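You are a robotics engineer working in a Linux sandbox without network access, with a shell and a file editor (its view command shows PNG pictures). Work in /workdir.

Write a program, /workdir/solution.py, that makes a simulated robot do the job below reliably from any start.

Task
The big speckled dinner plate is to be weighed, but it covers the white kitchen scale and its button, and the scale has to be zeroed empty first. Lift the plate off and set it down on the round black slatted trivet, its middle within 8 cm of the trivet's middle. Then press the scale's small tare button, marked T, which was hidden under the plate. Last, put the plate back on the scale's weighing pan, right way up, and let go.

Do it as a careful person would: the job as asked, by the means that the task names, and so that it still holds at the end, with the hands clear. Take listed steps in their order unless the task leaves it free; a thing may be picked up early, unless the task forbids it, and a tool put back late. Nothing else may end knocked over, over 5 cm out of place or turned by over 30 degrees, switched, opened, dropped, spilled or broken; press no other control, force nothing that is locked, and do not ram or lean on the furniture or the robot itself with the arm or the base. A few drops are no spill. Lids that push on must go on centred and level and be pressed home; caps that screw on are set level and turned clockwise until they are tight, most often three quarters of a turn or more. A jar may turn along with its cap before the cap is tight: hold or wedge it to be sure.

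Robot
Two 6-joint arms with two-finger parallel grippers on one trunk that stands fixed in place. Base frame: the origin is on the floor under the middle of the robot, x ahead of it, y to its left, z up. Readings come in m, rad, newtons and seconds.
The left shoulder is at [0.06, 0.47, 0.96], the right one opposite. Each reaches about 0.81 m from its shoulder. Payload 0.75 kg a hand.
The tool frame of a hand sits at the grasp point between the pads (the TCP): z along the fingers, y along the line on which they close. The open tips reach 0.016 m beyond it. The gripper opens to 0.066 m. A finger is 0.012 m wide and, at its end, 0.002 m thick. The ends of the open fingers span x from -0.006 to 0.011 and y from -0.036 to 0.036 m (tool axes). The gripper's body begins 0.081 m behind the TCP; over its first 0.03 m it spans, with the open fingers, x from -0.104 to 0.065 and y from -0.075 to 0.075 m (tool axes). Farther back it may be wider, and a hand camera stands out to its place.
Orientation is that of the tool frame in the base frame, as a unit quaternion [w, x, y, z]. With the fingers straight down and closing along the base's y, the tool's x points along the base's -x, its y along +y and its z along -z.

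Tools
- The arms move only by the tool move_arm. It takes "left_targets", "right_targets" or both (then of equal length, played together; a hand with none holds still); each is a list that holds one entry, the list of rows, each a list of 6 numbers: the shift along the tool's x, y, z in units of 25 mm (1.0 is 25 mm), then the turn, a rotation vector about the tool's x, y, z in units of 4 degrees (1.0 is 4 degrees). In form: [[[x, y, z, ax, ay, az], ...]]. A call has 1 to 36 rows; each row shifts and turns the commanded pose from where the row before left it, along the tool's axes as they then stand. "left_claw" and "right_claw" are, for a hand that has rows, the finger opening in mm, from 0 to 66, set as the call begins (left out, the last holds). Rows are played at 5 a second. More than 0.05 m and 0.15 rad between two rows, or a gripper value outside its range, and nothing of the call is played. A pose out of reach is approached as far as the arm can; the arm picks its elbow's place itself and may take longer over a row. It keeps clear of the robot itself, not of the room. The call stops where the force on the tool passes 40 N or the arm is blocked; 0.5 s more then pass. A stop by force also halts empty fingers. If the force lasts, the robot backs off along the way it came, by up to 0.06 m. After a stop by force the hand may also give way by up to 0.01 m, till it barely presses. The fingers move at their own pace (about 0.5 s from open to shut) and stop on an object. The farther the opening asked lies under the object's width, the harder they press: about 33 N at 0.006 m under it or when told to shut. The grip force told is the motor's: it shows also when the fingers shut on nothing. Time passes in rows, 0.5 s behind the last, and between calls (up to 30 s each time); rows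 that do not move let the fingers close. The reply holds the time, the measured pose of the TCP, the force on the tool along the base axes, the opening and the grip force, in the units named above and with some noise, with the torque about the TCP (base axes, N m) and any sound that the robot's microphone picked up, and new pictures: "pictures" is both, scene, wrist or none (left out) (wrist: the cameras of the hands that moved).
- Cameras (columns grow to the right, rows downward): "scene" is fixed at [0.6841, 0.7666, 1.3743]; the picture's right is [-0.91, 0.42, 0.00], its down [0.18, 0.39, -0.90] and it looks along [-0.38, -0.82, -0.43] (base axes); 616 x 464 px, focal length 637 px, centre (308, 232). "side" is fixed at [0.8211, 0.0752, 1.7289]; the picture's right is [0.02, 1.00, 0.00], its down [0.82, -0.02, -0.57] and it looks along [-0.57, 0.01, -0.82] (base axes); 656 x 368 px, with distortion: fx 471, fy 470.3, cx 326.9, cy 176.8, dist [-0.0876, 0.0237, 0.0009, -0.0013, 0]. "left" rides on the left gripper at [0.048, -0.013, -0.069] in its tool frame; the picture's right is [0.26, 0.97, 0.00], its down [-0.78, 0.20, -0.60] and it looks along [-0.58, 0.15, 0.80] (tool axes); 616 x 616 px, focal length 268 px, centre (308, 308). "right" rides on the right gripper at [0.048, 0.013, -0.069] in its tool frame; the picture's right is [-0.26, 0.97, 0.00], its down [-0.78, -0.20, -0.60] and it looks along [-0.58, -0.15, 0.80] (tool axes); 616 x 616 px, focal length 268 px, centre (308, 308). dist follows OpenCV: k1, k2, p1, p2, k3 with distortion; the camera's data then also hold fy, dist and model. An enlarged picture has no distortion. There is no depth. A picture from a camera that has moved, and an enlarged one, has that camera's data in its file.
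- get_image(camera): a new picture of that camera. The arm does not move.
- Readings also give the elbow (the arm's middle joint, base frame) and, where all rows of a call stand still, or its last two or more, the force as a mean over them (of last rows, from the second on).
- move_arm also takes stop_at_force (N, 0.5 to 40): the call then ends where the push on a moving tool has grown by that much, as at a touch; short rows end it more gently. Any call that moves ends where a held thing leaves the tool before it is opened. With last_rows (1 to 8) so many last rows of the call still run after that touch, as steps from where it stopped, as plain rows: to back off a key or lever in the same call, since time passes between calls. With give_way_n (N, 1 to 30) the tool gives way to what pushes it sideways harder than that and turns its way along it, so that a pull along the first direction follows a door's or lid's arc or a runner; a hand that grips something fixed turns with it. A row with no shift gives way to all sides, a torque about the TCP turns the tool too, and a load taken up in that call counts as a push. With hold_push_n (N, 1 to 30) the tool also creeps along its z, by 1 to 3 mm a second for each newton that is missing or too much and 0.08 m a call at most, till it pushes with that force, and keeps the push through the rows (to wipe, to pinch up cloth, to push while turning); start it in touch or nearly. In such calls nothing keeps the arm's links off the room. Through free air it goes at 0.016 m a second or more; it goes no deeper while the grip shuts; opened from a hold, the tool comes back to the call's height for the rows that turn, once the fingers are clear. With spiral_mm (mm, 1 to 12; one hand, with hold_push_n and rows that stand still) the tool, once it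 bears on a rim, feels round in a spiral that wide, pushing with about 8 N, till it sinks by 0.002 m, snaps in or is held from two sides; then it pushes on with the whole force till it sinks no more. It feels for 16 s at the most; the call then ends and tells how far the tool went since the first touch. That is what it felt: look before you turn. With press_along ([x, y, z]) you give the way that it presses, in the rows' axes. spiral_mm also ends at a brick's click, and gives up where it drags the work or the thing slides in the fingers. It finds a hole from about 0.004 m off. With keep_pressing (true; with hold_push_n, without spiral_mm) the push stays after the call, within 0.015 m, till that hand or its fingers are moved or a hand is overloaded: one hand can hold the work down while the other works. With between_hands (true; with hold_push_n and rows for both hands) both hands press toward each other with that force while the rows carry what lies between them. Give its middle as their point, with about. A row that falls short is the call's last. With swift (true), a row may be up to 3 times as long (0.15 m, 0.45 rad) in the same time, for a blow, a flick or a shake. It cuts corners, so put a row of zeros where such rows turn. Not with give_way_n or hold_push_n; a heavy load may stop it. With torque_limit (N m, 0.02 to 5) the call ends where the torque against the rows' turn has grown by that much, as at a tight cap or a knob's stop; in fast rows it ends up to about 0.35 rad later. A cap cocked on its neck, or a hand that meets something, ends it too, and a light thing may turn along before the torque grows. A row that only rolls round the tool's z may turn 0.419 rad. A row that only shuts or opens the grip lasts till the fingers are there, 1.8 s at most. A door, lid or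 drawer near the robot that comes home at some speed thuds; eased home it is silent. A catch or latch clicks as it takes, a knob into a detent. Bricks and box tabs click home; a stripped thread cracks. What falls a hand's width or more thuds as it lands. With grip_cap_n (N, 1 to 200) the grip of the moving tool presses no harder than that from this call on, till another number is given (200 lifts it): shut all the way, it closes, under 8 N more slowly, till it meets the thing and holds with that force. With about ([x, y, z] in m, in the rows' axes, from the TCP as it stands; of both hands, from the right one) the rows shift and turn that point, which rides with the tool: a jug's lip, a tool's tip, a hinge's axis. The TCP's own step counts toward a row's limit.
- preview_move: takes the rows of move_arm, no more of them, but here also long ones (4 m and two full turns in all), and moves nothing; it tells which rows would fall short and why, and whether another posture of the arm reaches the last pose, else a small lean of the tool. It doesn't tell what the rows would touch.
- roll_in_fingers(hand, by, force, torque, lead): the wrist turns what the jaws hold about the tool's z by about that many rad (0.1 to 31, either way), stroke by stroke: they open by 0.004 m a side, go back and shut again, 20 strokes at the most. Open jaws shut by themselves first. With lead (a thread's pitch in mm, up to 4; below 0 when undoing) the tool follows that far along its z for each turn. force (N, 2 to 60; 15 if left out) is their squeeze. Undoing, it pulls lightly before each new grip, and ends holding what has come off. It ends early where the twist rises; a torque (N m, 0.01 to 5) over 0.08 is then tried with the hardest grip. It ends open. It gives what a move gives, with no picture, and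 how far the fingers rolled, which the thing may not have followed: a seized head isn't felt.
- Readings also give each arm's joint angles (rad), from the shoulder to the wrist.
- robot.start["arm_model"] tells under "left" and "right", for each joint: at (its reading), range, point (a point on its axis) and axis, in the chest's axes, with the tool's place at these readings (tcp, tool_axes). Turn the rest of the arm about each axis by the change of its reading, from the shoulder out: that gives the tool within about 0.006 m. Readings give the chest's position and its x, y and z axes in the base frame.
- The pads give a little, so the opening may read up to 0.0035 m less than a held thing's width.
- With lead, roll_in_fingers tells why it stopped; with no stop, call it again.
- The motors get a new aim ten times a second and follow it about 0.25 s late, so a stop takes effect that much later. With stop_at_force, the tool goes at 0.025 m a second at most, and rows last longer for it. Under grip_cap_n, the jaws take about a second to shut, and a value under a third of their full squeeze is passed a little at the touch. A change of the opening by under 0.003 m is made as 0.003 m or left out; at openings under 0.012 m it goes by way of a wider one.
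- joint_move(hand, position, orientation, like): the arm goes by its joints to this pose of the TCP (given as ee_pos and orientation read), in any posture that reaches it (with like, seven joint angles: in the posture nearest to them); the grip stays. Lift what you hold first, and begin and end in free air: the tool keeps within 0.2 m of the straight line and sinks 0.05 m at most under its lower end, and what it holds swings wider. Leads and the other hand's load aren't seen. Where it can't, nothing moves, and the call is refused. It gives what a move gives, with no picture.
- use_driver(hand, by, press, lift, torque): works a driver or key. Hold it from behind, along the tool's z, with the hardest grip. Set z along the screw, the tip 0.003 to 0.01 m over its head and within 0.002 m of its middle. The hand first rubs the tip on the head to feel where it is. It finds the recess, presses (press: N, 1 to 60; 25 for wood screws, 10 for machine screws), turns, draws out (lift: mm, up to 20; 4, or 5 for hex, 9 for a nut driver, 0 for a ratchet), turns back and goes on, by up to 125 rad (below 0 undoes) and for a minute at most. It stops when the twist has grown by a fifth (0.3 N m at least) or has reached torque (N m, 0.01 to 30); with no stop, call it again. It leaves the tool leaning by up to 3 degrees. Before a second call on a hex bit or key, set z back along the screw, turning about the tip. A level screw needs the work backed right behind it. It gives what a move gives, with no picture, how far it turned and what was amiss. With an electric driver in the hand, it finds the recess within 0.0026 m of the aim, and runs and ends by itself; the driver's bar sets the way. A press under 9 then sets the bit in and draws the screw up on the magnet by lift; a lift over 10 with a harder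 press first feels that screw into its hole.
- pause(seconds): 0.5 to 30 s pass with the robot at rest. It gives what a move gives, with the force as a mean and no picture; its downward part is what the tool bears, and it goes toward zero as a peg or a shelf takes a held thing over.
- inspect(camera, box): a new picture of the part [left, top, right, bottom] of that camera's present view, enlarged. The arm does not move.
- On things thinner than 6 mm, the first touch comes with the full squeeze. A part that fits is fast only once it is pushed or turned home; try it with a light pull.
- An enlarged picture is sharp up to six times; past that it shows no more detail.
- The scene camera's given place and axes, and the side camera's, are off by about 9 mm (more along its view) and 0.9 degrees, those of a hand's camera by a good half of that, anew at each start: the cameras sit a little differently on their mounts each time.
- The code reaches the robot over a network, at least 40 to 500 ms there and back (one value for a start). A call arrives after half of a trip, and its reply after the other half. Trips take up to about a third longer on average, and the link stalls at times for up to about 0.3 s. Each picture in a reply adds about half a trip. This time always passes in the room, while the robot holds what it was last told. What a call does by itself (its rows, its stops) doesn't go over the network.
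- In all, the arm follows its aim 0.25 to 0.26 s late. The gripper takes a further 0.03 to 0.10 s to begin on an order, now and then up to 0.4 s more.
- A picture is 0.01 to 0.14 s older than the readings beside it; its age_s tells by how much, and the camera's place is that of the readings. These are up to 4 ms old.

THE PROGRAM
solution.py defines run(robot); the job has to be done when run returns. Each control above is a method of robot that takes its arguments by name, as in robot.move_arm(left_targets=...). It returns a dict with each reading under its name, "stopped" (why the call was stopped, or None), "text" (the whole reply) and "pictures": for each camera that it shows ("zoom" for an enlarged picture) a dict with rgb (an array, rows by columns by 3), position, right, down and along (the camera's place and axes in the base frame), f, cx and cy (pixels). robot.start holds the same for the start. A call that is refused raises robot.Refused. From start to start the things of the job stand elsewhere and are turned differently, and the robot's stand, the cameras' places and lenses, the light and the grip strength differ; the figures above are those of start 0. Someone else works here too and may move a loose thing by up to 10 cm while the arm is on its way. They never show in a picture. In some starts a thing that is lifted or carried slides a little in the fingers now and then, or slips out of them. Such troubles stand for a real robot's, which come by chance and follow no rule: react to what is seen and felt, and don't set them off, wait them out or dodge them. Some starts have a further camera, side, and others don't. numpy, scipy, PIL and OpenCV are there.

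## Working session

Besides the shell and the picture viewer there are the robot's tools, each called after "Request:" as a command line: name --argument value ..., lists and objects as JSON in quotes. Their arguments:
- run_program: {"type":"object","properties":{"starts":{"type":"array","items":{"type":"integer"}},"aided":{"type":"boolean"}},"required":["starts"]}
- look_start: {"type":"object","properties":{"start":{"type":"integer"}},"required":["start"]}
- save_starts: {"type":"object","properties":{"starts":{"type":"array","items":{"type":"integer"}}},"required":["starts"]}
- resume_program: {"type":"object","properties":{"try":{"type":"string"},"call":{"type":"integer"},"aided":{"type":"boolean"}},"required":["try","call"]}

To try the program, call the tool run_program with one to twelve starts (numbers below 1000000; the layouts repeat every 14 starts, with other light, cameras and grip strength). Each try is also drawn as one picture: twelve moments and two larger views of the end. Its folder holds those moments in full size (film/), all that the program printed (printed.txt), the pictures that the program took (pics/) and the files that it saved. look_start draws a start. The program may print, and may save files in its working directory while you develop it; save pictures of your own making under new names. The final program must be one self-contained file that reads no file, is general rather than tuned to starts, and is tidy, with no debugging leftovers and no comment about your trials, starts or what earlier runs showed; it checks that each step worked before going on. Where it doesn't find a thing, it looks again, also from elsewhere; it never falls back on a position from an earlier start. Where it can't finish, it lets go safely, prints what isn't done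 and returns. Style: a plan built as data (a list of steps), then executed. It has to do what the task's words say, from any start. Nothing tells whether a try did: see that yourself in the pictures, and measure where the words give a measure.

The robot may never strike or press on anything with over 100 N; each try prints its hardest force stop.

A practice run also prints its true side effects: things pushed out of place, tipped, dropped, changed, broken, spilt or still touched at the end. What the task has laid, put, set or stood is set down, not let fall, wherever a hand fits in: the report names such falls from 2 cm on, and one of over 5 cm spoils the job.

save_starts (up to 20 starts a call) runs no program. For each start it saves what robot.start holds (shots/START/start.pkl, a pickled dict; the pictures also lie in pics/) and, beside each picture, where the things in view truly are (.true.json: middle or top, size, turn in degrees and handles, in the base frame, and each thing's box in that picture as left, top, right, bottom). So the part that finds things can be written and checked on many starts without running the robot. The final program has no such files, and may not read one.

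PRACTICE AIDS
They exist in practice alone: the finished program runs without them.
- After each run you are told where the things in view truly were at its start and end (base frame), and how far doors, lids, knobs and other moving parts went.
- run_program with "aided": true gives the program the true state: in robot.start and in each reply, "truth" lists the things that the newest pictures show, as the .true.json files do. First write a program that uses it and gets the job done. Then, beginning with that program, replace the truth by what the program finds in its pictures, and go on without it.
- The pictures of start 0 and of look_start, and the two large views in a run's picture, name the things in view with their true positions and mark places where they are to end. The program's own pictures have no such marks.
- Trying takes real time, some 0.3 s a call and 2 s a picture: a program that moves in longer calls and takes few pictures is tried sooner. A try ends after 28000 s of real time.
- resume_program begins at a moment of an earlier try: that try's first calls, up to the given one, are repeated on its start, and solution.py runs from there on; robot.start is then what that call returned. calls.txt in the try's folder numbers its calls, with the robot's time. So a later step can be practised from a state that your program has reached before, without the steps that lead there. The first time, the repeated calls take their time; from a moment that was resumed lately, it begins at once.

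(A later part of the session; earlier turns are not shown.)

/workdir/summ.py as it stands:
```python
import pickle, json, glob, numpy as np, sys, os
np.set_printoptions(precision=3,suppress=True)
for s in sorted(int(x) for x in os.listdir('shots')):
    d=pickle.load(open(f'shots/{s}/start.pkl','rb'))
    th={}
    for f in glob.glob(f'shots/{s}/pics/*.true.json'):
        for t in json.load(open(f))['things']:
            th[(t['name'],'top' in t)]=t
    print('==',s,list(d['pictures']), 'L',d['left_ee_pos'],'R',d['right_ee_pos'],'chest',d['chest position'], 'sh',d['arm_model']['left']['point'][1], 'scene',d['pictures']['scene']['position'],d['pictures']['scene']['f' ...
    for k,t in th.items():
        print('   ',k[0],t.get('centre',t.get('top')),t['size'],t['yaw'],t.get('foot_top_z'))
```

```bash
cd /workdir; sed -i "s/t\['size'\],t\['yaw'\]/t.get('size'),t.get('yaw')/" summ.py; python3 summ.py; cat shots/1/pics/000_scene.true.json
```

```text
== 0 ['scene', 'right', 'left', 'side'] L [0.3744, 0.2917, 1.1023] R [0.2884, -0.0367, 1.0996] chest [-0.0001, -0.0001, 0.96] sh [0.06, 0.47, 0.0] scene [0.684 0.767 1.374] 637.4 267.8 False False
    dinner plate [0.449, 0.255, 0.939] [0.23, 0.226, 0.021] -90.0 [0.928, 0.949]
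    trivet [0.446, -0.076, 0.928] [0.122, 0.122] -36.0 None
    kitchen scale pan [0.489, 0.255, 0.928] [0.146, 0.14] -90.0 None
    kitchen scale [0.471, 0.255, 0.919] [0.17, 0.22, 0.018] -90.0 [0.91, 0.928]
    trivet [0.446, -0.076, 0.919] [0.18, 0.18, 0.018] -36.0 [0.91, 0.928]
    serving plate [0.68, 0.325, 0.92] [0.2, 0.197, 0.02] -90.0 [0.91, 0.93]
    sauce bowl [0.665, 0.085, 0.944] [0.15, 0.148, 0.068] -90.0 [0.91, 0.978]
    teaspoon [0.69, 0.495, 0.917] [0.14, 0.029, 0.014] -10.0 [0.91, 0.924]
    tablespoon [0.625, -0.285, 0.919] [0.204, 0.042, 0.018] 82.0 [0.91, 0.928]
== 1 ['scene', 'right', 'left', 'side'] L [0.3021, 0.2901, 1.1328] R [0.286, -0.0489, 1.1003] chest [-0.0001, -0.0001, 0.9599] sh [0.06, 0.47, 0.0] scene [ 0.437 -0.635  1.226] 637.4 267.8 False False
    dinner plate [0.449, 0.205, 0.939] [0.23, 0.226, 0.021] -90.0 [0.928, 0.949]
    trivet [0.394, -0.056, 0.928] [0.122, 0.122] 11.0 None
    kitchen scale tare button [0.385, 0.15, 0.929] None None None
    kitchen scale pan [0.489, 0.205, 0.928] [0.146, 0.14] -90.0 None
    trivet [0.394, -0.056, 0.919] [0.18, 0.18, 0.018] 11.0 [0.91, 0.928]
    kitchen scale [0.471, 0.205, 0.919] [0.17, 0.22, 0.018] -90.0 [0.91, 0.928]
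    sauce bowl [0.665, 0.035, 0.944] [0.15, 0.148, 0.068] -90.0 [0.91, 0.978]
    serving plate [0.68, 0.275, 0.92] [0.2, 0.197, 0.02] -90.0 [0.91, 0.93]
== 2 ['scene', 'right', 'left', 'side'] L [0.346, 0.4159, 1.1032] R [0.3005, -0.4703, 1.1585] chest [-0.0001, -0.0001, 0.9602] sh [0.06, 0.47, 0.0] scene [ 0.614 -0.867  1.221] 637.4 267.8 False False
    dinner plate [0.449, 0.255, 0.939] [0.23, 0.226, 0.021] -90.0 [0.928, 0.949]
    trivet [0.409, -0.025, 0.928] [0.122, 0.122] -114.0 None
    kitchen scale tare button [0.385, 0.2, 0.929] None None None
    kitchen scale pan [0.489, 0.255, 0.928] [0.146, 0.14] -90.0 None
    kitchen scale [0.471, 0.255, 0.919] [0.17, 0.22, 0.018] -90.0 [0.91, 0.928]
    serving plate [0.68, 0.325, 0.92] [0.2, 0.197, 0.02] -90.0 [0.91, 0.93]
    front left burner knob [0.522, -0.722, 0.954] None None None
    garlic bulb [0.65, 0.635, 0.947] [0.056, 0.056, 0.051] -70.0 [0.921, 0.972]
    chilli seed bowl [0.64, -0.45, 0.929] [0.073, 0.071, 0.039] -90.0 [0.91, 0.949]
    teaspoon [0.69, 0.495, 0.917] [0.14, 0.029, 0.014] -10.0 [0.91, 0.924]
    steel skimmer [0.608, -0.765, 1.103] [0.341, 0.097, 0.105] -142.0 [1.022, 1.185]
== 3 ['scene', 'right', 'left', 'side'] L [0.2592, 0.1312, 1.1248] R [0.2779, -0.0836, 1.1004] chest [-0.0002, -0.0001, 0.96] sh [0.06, 0.47, 0.0] scene [0.763 0.69  1.256] 637.4 267.8 False False
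    dinner plate [0.499, 0.155, 0.939] [0.23, 0.226, 0.021] -90.0 [0.928, 0.949]
    trivet [0.481, -0.085, 0.928] [0.122, 0.122] -122.0 None
    kitchen scale pan [0.539, 0.155, 0.928] [0.146, 0.14] -90.0 None
    trivet [0.481, -0.085, 0.919] [0.18, 0.18, 0.018] -122.0 [0.91, 0.928]
    kitchen scale [0.521, 0.155, 0.919] [0.17, 0.22, 0.018] -90.0 [0.91, 0.928]
== 4 ['scene', 'right', 'left', 'side'] L [0.305, 0.2872, 1.1398] R [0.3002, -0.4703, 1.1583] chest [0.0, 0.0, 0.96] sh [0.06, 0.47, 0.0] scene [ 0.549 -0.881  1.246] 637.4 267.8 False False
    dinner plate [0.399, 0.255, 0.939] [0.23, 0.226, 0.021] -90.0 [0.928, 0.949]
    trivet [0.356, 0.033, 0.928] [0.122, 0.122] 63.0 None
    kitchen scale tare button [0.335, 0.2, 0.929] None None None
    kitchen scale pan [0.439, 0.255, 0.928] [0.146, 0.14] -90.0 None
    kitchen scale [0.421, 0.255, 0.919] [0.17, 0.22, 0.018] -90.0 [0.91, 0.928]
    trivet [0.356, 0.033, 0.919] [0.18, 0.18, 0.018] 63.0 [0.91, 0.928]
    igniter button [0.49, -0.657, 0.951] None None None
    front left burner knob [0.472, -0.722, 0.954] None None None
    chilli seed bowl [0.59, -0.45, 0.929] [0.073, 0.071, 0.039] -90.0 [0.91, 0.949]
    serving plate [0.63, 0.325, 0.92] [0.2, 0.197, 0.02] -90.0 [0.91, 0.93]
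    steel skimmer [0.558, -0.765, 1.103] [0.341, 0.097, 0.105] -142.0 [1.022, 1.185]
    steel kadai [0.622, -0.71, 1.076] [0.385, 0.298, 0.11] -89.0 [1.021, 1.131]
    sauce bowl [0.615, 0.085, 0.944] [0.15, 0.148, 0.068] -90.0 [0.91, 0.978]
    tablespoon [0.575, -0.285, 0.919] [0.204, 0.042, 0.018] 82.0 [0.91, 0.928]
    pan support [0.622, -0.71, 1.012] [0.226, 0.226, 0.039] -43.0 [0.993, 1.032]
== 5 ['scene', 'right', 'left', 'side'] L [0.3337, 0.2531, 1.102] R [0.3005, -0.4698, 1.1581] chest [0.0001, -0.0001, 0.9599] sh [0.06, 0.47, 0.0] scene [0.745 0.617 1.337] 637.4 267.8 False False
    dinner plate [0.399, 0.205, 0.939] [0.23, 0.226, 0.021] -90.0 [0.928, 0.949]
    trivet [0.39, 0.004, 0.928] [0.122, 0.122] -87.0 None
    kitchen scale pan [0.439, 0.205, 0.928] [0.146, 0.14] -90.0 None
    kitchen scale [0.421, 0.205, 0.919] [0.17, 0.22, 0.018] -90.0 [0.91, 0.928]
    trivet [0.39, 0.004, 0.919] [0.18, 0.18, 0.018] -87.0 [0.91, 0.928]
    serving plate [0.63, 0.275, 0.92] [0.2, 0.197, 0.02] -90.0 [0.91, 0.93]
    chilli seed bowl [0.59, -0.5, 0.929] [0.073, 0.071, 0.039] -90.0 [0.91, 0.949]
    sauce bowl [0.615, 0.035, 0.944] [0.15, 0.148, 0.068] -90.0 [0.91, 0.978]
    front left burner knob [0.472, -0.772, 0.954] None None None
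    tablespoon [0.575, -0.335, 0.919] [0.204, 0.042, 0.018] 82.0 [0.91, 0.928]
    teaspoon [0.64, 0.445, 0.917] [0.14, 0.029, 0.014] -10.0 [0.91, 0.924]
    steel skimmer [0.558, -0.815, 1.103] [0.341, 0.097, 0.105] -142.0 [1.022, 1.185]
    steel kadai [0.622, -0.76, 1.076] [0.385, 0.298, 0.11] -89.0 [1.021, 1.131]
== 6 ['scene', 'right', 'left', 'side'] L [0.272, 0.1004, 1.1011] R [0.2614, -0.1267, 1.1014] chest [0.0001, 0.0, 0.96] sh [0.06, 0.47, 0.0] scene [0.567 0.605 1.364] 637.4 267.8 False False
    dinner plate [0.399, 0.055, 0.939] [0.23, 0.226, 0.021] -90.0 [0.928, 0.949]
    trivet [0.395, -0.168, 0.928] [0.122, 0.122] 14.0 None
    kitchen scale pan [0.439, 0.055, 0.928] [0.146, 0.14] -90.0 None
    trivet [0.395, -0.168, 0.919] [0.18, 0.18, 0.018] 14.0 [0.91, 0.928]
    kitchen scale [0.421, 0.055, 0.919] [0.17, 0.22, 0.018] -90.0 [0.91, 0.928]
    sauce bowl [0.615, -0.115, 0.944] [0.15, 0.148, 0.068] -90.0 [0.91, 0.978]
    serving plate [0.63, 0.125, 0.92] [0.2, 0.197, 0.02] -90.0 [0.91, 0.93]
== 7 ['scene', 'right', 'left', 'side'] L [0.2945, 0.1973, 1.1023] R [0.3006, -0.4701, 1.1581] chest [-0.0002, 0.0, 0.9599] sh [0.06, 0.47, 0.0] scene [0.686 0.643 1.413] 599.9 267.8 False False
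    dinner plate [0.449, 0.205, 0.939] [0.23, 0.226, 0.021] -90.0 [0.928, 0.949]
    trivet [0.438, -0.067, 0.928] [0.122, 0.122] 25.0 None
    kitchen scale pan [0.489, 0.205, 0.928] [0.146, 0.14] -90.0 None
    kitchen scale [0.471, 0.205, 0.919] [0.17, 0.22, 0.018] -90.0 [0.91, 0.928]
    trivet [0.438, -0.067, 0.919] [0.18, 0.18, 0.018] 25.0 [0.91, 0.928]
    chilli seed bowl [0.64, -0.5, 0.929] [0.073, 0.071, 0.039] -90.0 [0.91, 0.949]
    front left burner knob [0.522, -0.772, 0.954] None None None
    serving plate [0.68, 0.275, 0.92] [0.2, 0.197, 0.02] -90.0 [0.91, 0.93]
    sauce bowl [0.665, 0.035, 0.944] [0.15, 0.148, 0.068] -90.0 [0.91, 0.978]
    tablespoon [0.625, -0.335, 0.919] [0.204, 0.042, 0.018] 82.0 [0.91, 0.928]
== 8 ['scene', 'right', 'left', 'side'] L [0.2853, 0.2102, 1.1363] R [0.3005, -0.4701, 1.1584] chest [0.0001, 0.0, 0.96] sh [0.06, 0.47, 0.0] scene [ 0.86  -0.748  1.237] 637.4 267.8 False False
    dinner plate [0.449, 0.205, 0.939] [0.23, 0.226, 0.021] -90.0 [0.928, 0.949]
    trivet [0.456, -0.066, 0.928] [0.122, 0.122] -100.0 None
    kitchen scale tare button [0.385, 0.15, 0.929] None None None
    kitchen scale pan [0.489, 0.205, 0.928] [0.146, 0.14] -90.0 None
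    kitchen scale [0.471, 0.205, 0.919] [0.17, 0.22, 0.018] -90.0 [0.91, 0.928]
    trivet [0.456, -0.066, 0.919] [0.18, 0.18, 0.018] -100.0 [0.91, 0.928]
    chilli seed bowl [0.64, -0.5, 0.929] [0.073, 0.071, 0.039] -90.0 [0.91, 0.949]
    front left burner knob [0.522, -0.772, 0.954] None None None
    tablespoon [0.625, -0.335, 0.919] [0.204, 0.042, 0.018] 82.0 [0.91, 0.928]
== 9 ['scene', 'right', 'left', 'side'] L [0.3318, 0.3135, 1.1268] R [0.3002, -0.4702, 1.1583] chest [0.0001, 0.0001, 0.9601] sh [0.06, 0.47, 0.0] scene [0.668 0.62  1.431] 605.6 267.8 False False
    dinner plate [0.399, 0.205, 0.939] [0.23, 0.226, 0.021] -90.0 [0.928, 0.949]
    trivet [0.377, -0.042, 0.928] [0.122, 0.122] 127.0 None
    kitchen scale pan [0.439, 0.205, 0.928] [0.146, 0.14] -90.0 None
    kitchen scale [0.421, 0.205, 0.919] [0.17, 0.22, 0.018] -90.0 [0.91, 0.928]
    serving plate [0.63, 0.275, 0.92] [0.2, 0.197, 0.02] -90.0 [0.91, 0.93]
    igniter button [0.49, -0.707, 0.951] None None None
    chilli seed bowl [0.59, -0.5, 0.929] [0.073, 0.071, 0.039] -90.0 [0.91, 0.949]
    front left burner knob [0.472, -0.772, 0.954] None None None
    tablespoon [0.575, -0.335, 0.919] [0.204, 0.042, 0.018] 82.0 [0.91, 0.928]
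    teaspoon [0.64, 0.445, 0.917] [0.14, 0.029, 0.014] -10.0 [0.91, 0.924]
    trivet [0.377, -0.042, 0.919] [0.18, 0.18, 0.018] 127.0 [0.91, 0.928]
    garlic bulb [0.6, 0.585, 0.947] [0.056, 0.056, 0.051] -70.0 [0.921, 0.972]
    steel skimmer [0.558, -0.815, 1.103] [0.341, 0.097, 0.105] -142.0 [1.022, 1.185]
    sauce bowl [0.615, 0.035, 0.944] [0.15, 0.148, 0.068] -90.0 [0.91, 0.978]
    steel kadai [0.622, -0.76, 1.076] [0.385, 0.298, 0.11] -89.0 [1.021, 1.131]
== 10 ['scene', 'right', 'left', 'side'] L [0.336, 0.2493, 1.1022] R [0.3009, -0.4705, 1.158] chest [-0.0003, 0.0001, 0.96] sh [0.06, 0.47, 0.0] scene [ 0.148 -0.893  1.28 ] 637.4 267.8 False False
    dinner plate [0.399, 0.205, 0.939] [0.23, 0.226, 0.021] -90.0 [0.928, 0.949]
    trivet [0.343, -0.052, 0.928] [0.122, 0.122] -93.0 None
    kitchen scale tare button [0.335, 0.15, 0.929] None None None
    kitchen scale pan [0.439, 0.205, 0.928] [0.146, 0.14] -90.0 None
    kitchen scale [0.421, 0.205, 0.919] [0.17, 0.22, 0.018] -90.0 [0.91, 0.928]
    serving plate [0.63, 0.275, 0.92] [0.2, 0.197, 0.02] -90.0 [0.91, 0.93]
    trivet [0.343, -0.052, 0.919] [0.18, 0.18, 0.018] -93.0 [0.91, 0.928]
    chilli seed bowl [0.59, -0.5, 0.929] [0.073, 0.071, 0.039] -90.0 [0.91, 0.949]
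    sauce bowl [0.615, 0.035, 0.944] [0.15, 0.148, 0.068] -90.0 [0.91, 0.978]
    front left burner knob [0.472, -0.772, 0.954] None None None
    tablespoon [0.575, -0.335, 0.919] [0.204, 0.042, 0.018] 82.0 [0.91, 0.928]
    teaspoon [0.64, 0.445, 0.917] [0.14, 0.029, 0.014] -10.0 [0.91, 0.924]
    steel skimmer [0.558, -0.815, 1.103] [0.341, 0.097, 0.105] -142.0 [1.022, 1.185]
    steel kadai [0.622, -0.76, 1.076] [0.385, 0.298, 0.11] -89.0 [1.021, 1.131]
== 11 ['scene', 'right', 'left', 'side'] L [0.3498, 0.3632, 1.1022] R [0.2891, -0.0275, 1.1005] chest [-0.0, 0.0001, 0.9601] sh [0.06, 0.47, 0.0] scene [ 0.203 -0.561  1.274] 637.4 267.8 False False
    dinner plate [0.449, 0.205, 0.939] [0.23, 0.226, 0.021] -90.0 [0.928, 0.949]
    trivet [0.424, -0.015, 0.928] [0.122, 0.122] 93.0 None
    kitchen scale tare button [0.385, 0.15, 0.929] None None None
    kitchen scale pan [0.489, 0.205, 0.928] [0.146, 0.14] -90.0 None
    trivet [0.424, -0.015, 0.919] [0.18, 0.18, 0.018] 93.0 [0.91, 0.928]
    kitchen scale [0.471, 0.205, 0.919] [0.17, 0.22, 0.018] -90.0 [0.91, 0.928]
    serving plate [0.68, 0.275, 0.92] [0.2, 0.197, 0.02] -90.0 [0.91, 0.93]
    garlic bulb [0.65, 0.585, 0.947] [0.056, 0.056, 0.051] -70.0 [0.921, 0.972]
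    sauce bowl [0.665, 0.035, 0.944] [0.15, 0.148, 0.068] -90.0 [0.91, 0.978]
    teaspoon [0.69, 0.445, 0.917] [0.14, 0.029, 0.014] -10.0 [0.91, 0.924]
== 12 ['scene', 'right', 'left', 'side'] L [0.3313, 0.2564, 1.1021] R [0.2867, -0.047, 1.1001] chest [-0.0001, 0.0, 0.9602] sh [0.06, 0.47, 0.0] scene [0.41  0.77  1.394] 603.0 267.8 False False
    dinner plate [0.499, 0.205, 0.939] [0.23, 0.226, 0.021] -90.0 [0.928, 0.949]
    trivet [0.48, -0.214, 0.928] [0.122, 0.122] -70.0 None
    kitchen scale pan [0.539, 0.205, 0.928] [0.146, 0.14] -90.0 None
    kitchen scale [0.521, 0.205, 0.919] [0.17, 0.22, 0.018] -90.0 [0.91, 0.928]
    trivet [0.48, -0.214, 0.919] [0.18, 0.18, 0.018] -70.0 [0.91, 0.928]
    serving plate [0.73, 0.275, 0.92] [0.2, 0.197, 0.02] -90.0 [0.91, 0.93]
== 13 ['scene', 'right', 'left', 'side'] L [0.3697, 0.3053, 1.1022] R [0.2856, -0.0533, 1.1006] chest [-0.0, -0.0001, 0.96] sh [0.06, 0.47, 0.0] scene [0.268 0.823 1.202] 637.4 267.8 False False
    dinner plate [0.449, 0.205, 0.939] [0.23, 0.226, 0.021] -90.0 [0.928, 0.949]
    trivet [0.429, -0.111, 0.928] [0.122, 0.122] -174.0 None
    kitchen scale pan [0.489, 0.205, 0.928] [0.146, 0.14] -90.0 None
    kitchen scale [0.471, 0.205, 0.919] [0.17, 0.22, 0.018] -90.0 [0.91, 0.928]
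    trivet [0.429, -0.111, 0.919] [0.18, 0.18, 0.018] -174.0 [0.91, 0.928]
    serving plate [0.68, 0.275, 0.92] [0.2, 0.197, 0.02] -90.0 [0.91, 0.93]
    teaspoon [0.69, 0.445, 0.917] [0.14, 0.029, 0.014] -10.0 [0.91, 0.924]
    garlic bulb [0.65, 0.585, 0.947] [0.056, 0.056, 0.051] -70.0 [0.921, 0.972]
    sauce bowl [0.665, 0.035, 0.944] [0.15, 0.148, 0.068] -90.0 [0.91, 0.978]
== 14 ['scene', 'right', 'left', 'side'] L [0.3158, 0.2747, 1.1257] R [0.2892, -0.0297, 1.0996] chest [0.0001, -0.0001, 0.9599] sh [0.06, 0.47, 0.0] scene [ 0.393 -0.673  1.239] 637.4 267.8 False False
    dinner plate [0.449, 0.255, 0.939] [0.23, 0.226, 0.021] -90.0 [0.928, 0.949]
    trivet [0.446, -0.076, 0.928] [0.122, 0.122] -36.0 None
    kitchen scale tare button [0.385, 0.2, 0.929] None None None
    kitchen scale pan [0.489, 0.255, 0.928] [0.146, 0.14] -90.0 None
    trivet [0.446, -0.076, 0.919] [0.18, 0.18, 0.018] -36.0 [0.91, 0.928]
    kitchen scale [0.471, 0.255, 0.919] [0.17, 0.22, 0.018] -90.0 [0.91, 0.928]
    serving plate [0.68, 0.325, 0.92] [0.2, 0.197, 0.02] -90.0 [0.91, 0.93]
    sauce bowl [0.665, 0.085, 0.944] [0.15, 0.148, 0.068] -90.0 [0.91, 0.978]
== 15 ['scene', 'right', 'left', 'side'] L [0.333, 0.2539, 1.1021] R [0.2844, -0.0575, 1.1008] chest [0.0, 0.0, 0.9601] sh [0.06, 0.47, 0.0] scene [ 0.318 -0.929  1.48 ] 637.4 267.8 False False
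    dinner plate [0.449, 0.205, 0.939] [0.23, 0.226, 0.021] -90.0 [0.928, 0.949]
    trivet [0.394, -0.056, 0.928] [0.122, 0.122] 11.0 None
    kitchen scale pan [0.489, 0.205, 0.928] [0.146, 0.14] -90.0 None
    trivet [0.394, -0.056, 0.919] [0.18, 0.18, 0.018] 11.0 [0.91, 0.928]
    kitchen scale [0.471, 0.205, 0.919] [0.17, 0.22, 0.018] -90.0 [0.91, 0.928]
    serving plate [0.68, 0.275, 0.92] [0.2, 0.197, 0.02] -90.0 [0.91, 0.93]
    sauce bowl [0.665, 0.035, 0.944] [0.15, 0.148, 0.068] -90.0 [0.91, 0.978]
== 16 ['scene', 'right', 'left', 'side'] L [0.3803, 0.3155, 1.1024] R [0.3003, -0.4702, 1.1584] chest [-0.0001, -0.0, 0.96] sh [0.06, 0.47, 0.0] scene [ 0.681 -0.855  1.227] 637.4 267.8 False False
    dinner plate [0.449, 0.255, 0.939] [0.23, 0.226, 0.021] -90.0 [0.928, 0.949]
    trivet [0.409, -0.025, 0.928] [0.122, 0.122] -114.0 None
    kitchen scale tare button [0.385, 0.2, 0.929] None None None
    kitchen scale pan [0.489, 0.255, 0.928] [0.146, 0.14] -90.0 None
    kitchen scale [0.471, 0.255, 0.919] [0.17, 0.22, 0.018] -90.0 [0.91, 0.928]
    serving plate [0.68, 0.325, 0.92] [0.2, 0.197, 0.02] -90.0 [0.91, 0.93]
    igniter button [0.54, -0.657, 0.951] None None None
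    trivet [0.409, -0.025, 0.919] [0.18, 0.18, 0.018] -114.0 [0.91, 0.928]
    front left burner knob [0.522, -0.722, 0.954] None None None
    sauce bowl [0.665, 0.085, 0.944] [0.15, 0.148, 0.068] -90.0 [0.91, 0.978]
    chilli seed bowl [0.64, -0.45, 0.929] [0.073, 0.071, 0.039] -90.0 [0.91, 0.949]
    teaspoon [0.69, 0.495, 0.917] [0.14, 0.029, 0.014] -10.0 [0.91, 0.924]
    steel skimmer [0.608, -0.765, 1.103] [0.341, 0.097, 0.105] -142.0 [1.022, 1.185]
    garlic bulb [0.65, 0.635, 0.947] [0.056, 0.056, 0.051] -70.0 [0.921, 0.972]
== 17 ['scene', 'right', 'left', 'side'] L [0.2808, 0.2166, 1.1397] R [0.2773, -0.0858, 1.1004] chest [0.0, 0.0, 0.9602] sh [0.06, 0.47, 0.0] scene [0.273 0.729 1.391] 637.4 267.8 False False
    dinner plate [0.499, 0.155, 0.939] [0.23, 0.226, 0.021] -90.0 [0.928, 0.949]
    trivet [0.481, -0.085, 0.928] [0.122, 0.122] -122.0 None
    kitchen scale pan [0.539, 0.155, 0.928] [0.146, 0.14] -90.0 None
    trivet [0.481, -0.085, 0.919] [0.18, 0.18, 0.018] -122.0 [0.91, 0.928]
    kitchen scale [0.521, 0.155, 0.919] [0.17, 0.22, 0.018] -90.0 [0.91, 0.928]
== 18 ['scene', 'right', 'left', 'side'] L [0.3672, 0.4651, 1.1028] R [0.3002, -0.4702, 1.1581] chest [0.0001, -0.0001, 0.9602] sh [0.06, 0.47, 0.0] scene [0.753 0.734 1.388] 637.4 267.8 False False
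    dinner plate [0.399, 0.255, 0.939] [0.23, 0.226, 0.021] -90.0 [0.928, 0.949]
    trivet [0.356, 0.033, 0.928] [0.122, 0.122] 63.0 None
    kitchen scale pan [0.439, 0.255, 0.928] [0.146, 0.14] -90.0 None
    kitchen scale [0.421, 0.255, 0.919] [0.17, 0.22, 0.018] -90.0 [0.91, 0.928]
    garlic bulb [0.6, 0.635, 0.947] [0.056, 0.056, 0.051] -70.0 [0.921, 0.972]
    igniter button [0.49, -0.657, 0.951] None None None
    teaspoon [0.64, 0.495, 0.917] [0.14, 0.029, 0.014] -10.0 [0.91, 0.924]
    serving plate [0.63, 0.325, 0.92] [0.2, 0.197, 0.02] -90.0 [0.91, 0.93]
    front left burner knob [0.472, -0.722, 0.954] None None None
    chilli seed bowl [0.59, -0.45, 0.929] [0.073, 0.071, 0.039] -90.0 [0.91, 0.949]
    steel skimmer [0.558, -0.765, 1.103] [0.341, 0.097, 0.105] -142.0 [1.022, 1.185]
    ginger root [0.69, 0.645, 0.932] [0.074, 0.053, 0.023] -80.0 [0.921, 0.944]
    steel kadai [0.622, -0.71, 1.076] [0.385, 0.298, 0.11] -89.0 [1.021, 1.131]
    chilli [0.595, 0.77, 0.931] [0.123, 0.018, 0.02] -95.0 [0.921, 0.941]
    plastic board [0.645, 0.71, 0.915] [0.28, 0.19, 0.011] -88.0 [0.91, 0.921]
    tablespoon [0.575, -0.285, 0.919] [0.204, 0.042, 0.018] 82.0 [0.91, 0.928]
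== 19 ['scene', 'right', 'left', 'side'] L [0.2811, 0.2163, 1.1406] R [0.3004, -0.47, 1.1578] chest [0.0, -0.0, 0.9599] sh [0.06, 0.47, 0.0] scene [ 0.798 -0.762  1.232] 637.4 267.8 False False
    dinner plate [0.399, 0.205, 0.939] [0.23, 0.226, 0.021] -90.0 [0.928, 0.949]
    trivet [0.39, 0.004, 0.928] [0.122, 0.122] -87.0 None
    kitchen scale tare button [0.335, 0.15, 0.929] None None None
    kitchen scale pan [0.439, 0.205, 0.928] [0.146, 0.14] -90.0 None
    kitchen scale [0.421, 0.205, 0.919] [0.17, 0.22, 0.018] -90.0 [0.91, 0.928]
    trivet [0.39, 0.004, 0.919] [0.18, 0.18, 0.018] -87.0 [0.91, 0.928]
    chilli seed bowl [0.59, -0.5, 0.929] [0.073, 0.071, 0.039] -90.0 [0.91, 0.949]
    front left burner knob [0.472, -0.772, 0.954] None None None
    tablespoon [0.575, -0.335, 0.919] [0.204, 0.042, 0.018] 82.0 [0.91, 0.928]
    serving plate [0.63, 0.275, 0.92] [0.2, 0.197, 0.02] -90.0 [0.91, 0.93]
    sauce bowl [0.615, 0.035, 0.944] [0.15, 0.148, 0.068] -90.0 [0.91, 0.978]
    steel kadai [0.622, -0.76, 1.076] [0.385, 0.298, 0.11] -89.0 [1.021, 1.131]
{"time_s": 0.0, "things": [{"name": "dinner plate", "centre": [0.449, 0.205, 0.939], "size": [0.23, 0.226, 0.021], "yaw": -90.0, "tilt": 0, "foot_top_z": [0.928, 0.949], "box": [343, 240, 512, 294]}, {"name": "trivet", "top": [0.394, -0.056, 0.928], "size": [0.122, 0.122], "yaw": 11.0}, {"name": "kitchen scale tare button", "centre": [0.385, 0.15, 0.929], "handles": [[0.385, 0.15, 0.931]], "moves": "slides", "axis": [0.0, 0.0, -1.0], "now": -0.0, "shut_open": [0.0, 0.002], "box": [369, 285, 383, 291]}, {"name": "kitchen scale pan", "top": [0.489, 0.205, 0.928], "size": [0.146, 0.14], "yaw": -90.0}, {"name": "trivet", "centre": [0.394, -0.056, 0.919], "size": [0.18, 0.18, 0.018], "yaw": 11.0, "tilt": 0, "foot_top_z":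 [0.91, 0.928], "box": [280, 324, 458, 417]}, {"name": "kitchen scale", "centre": [0.471, 0.205, 0.919], "size": [0.17, 0.22, 0.018], "yaw": -90.0, "tilt": 0, "foot_top_z": [0.91, 0.928], "box": [357, 265, 531, 312]}, {"name": "sauce bowl", "centre": [0.665, 0.035, 0.944], "size": [0.15, 0.148, 0.068], "yaw": -90.0, "tilt": 0, "foot_top_z": [0.91, 0.978], "box": [556, 273, 616, 367]}, {"name": "serving plate", "centre": [0.68, 0.275, 0.92], "size": [0.2, 0.197, 0.02], "yaw": -90.0, "tilt": 0, "foot_top_z": [0.91, 0.93], "box": [516, 248, 616, 289]}]}
```

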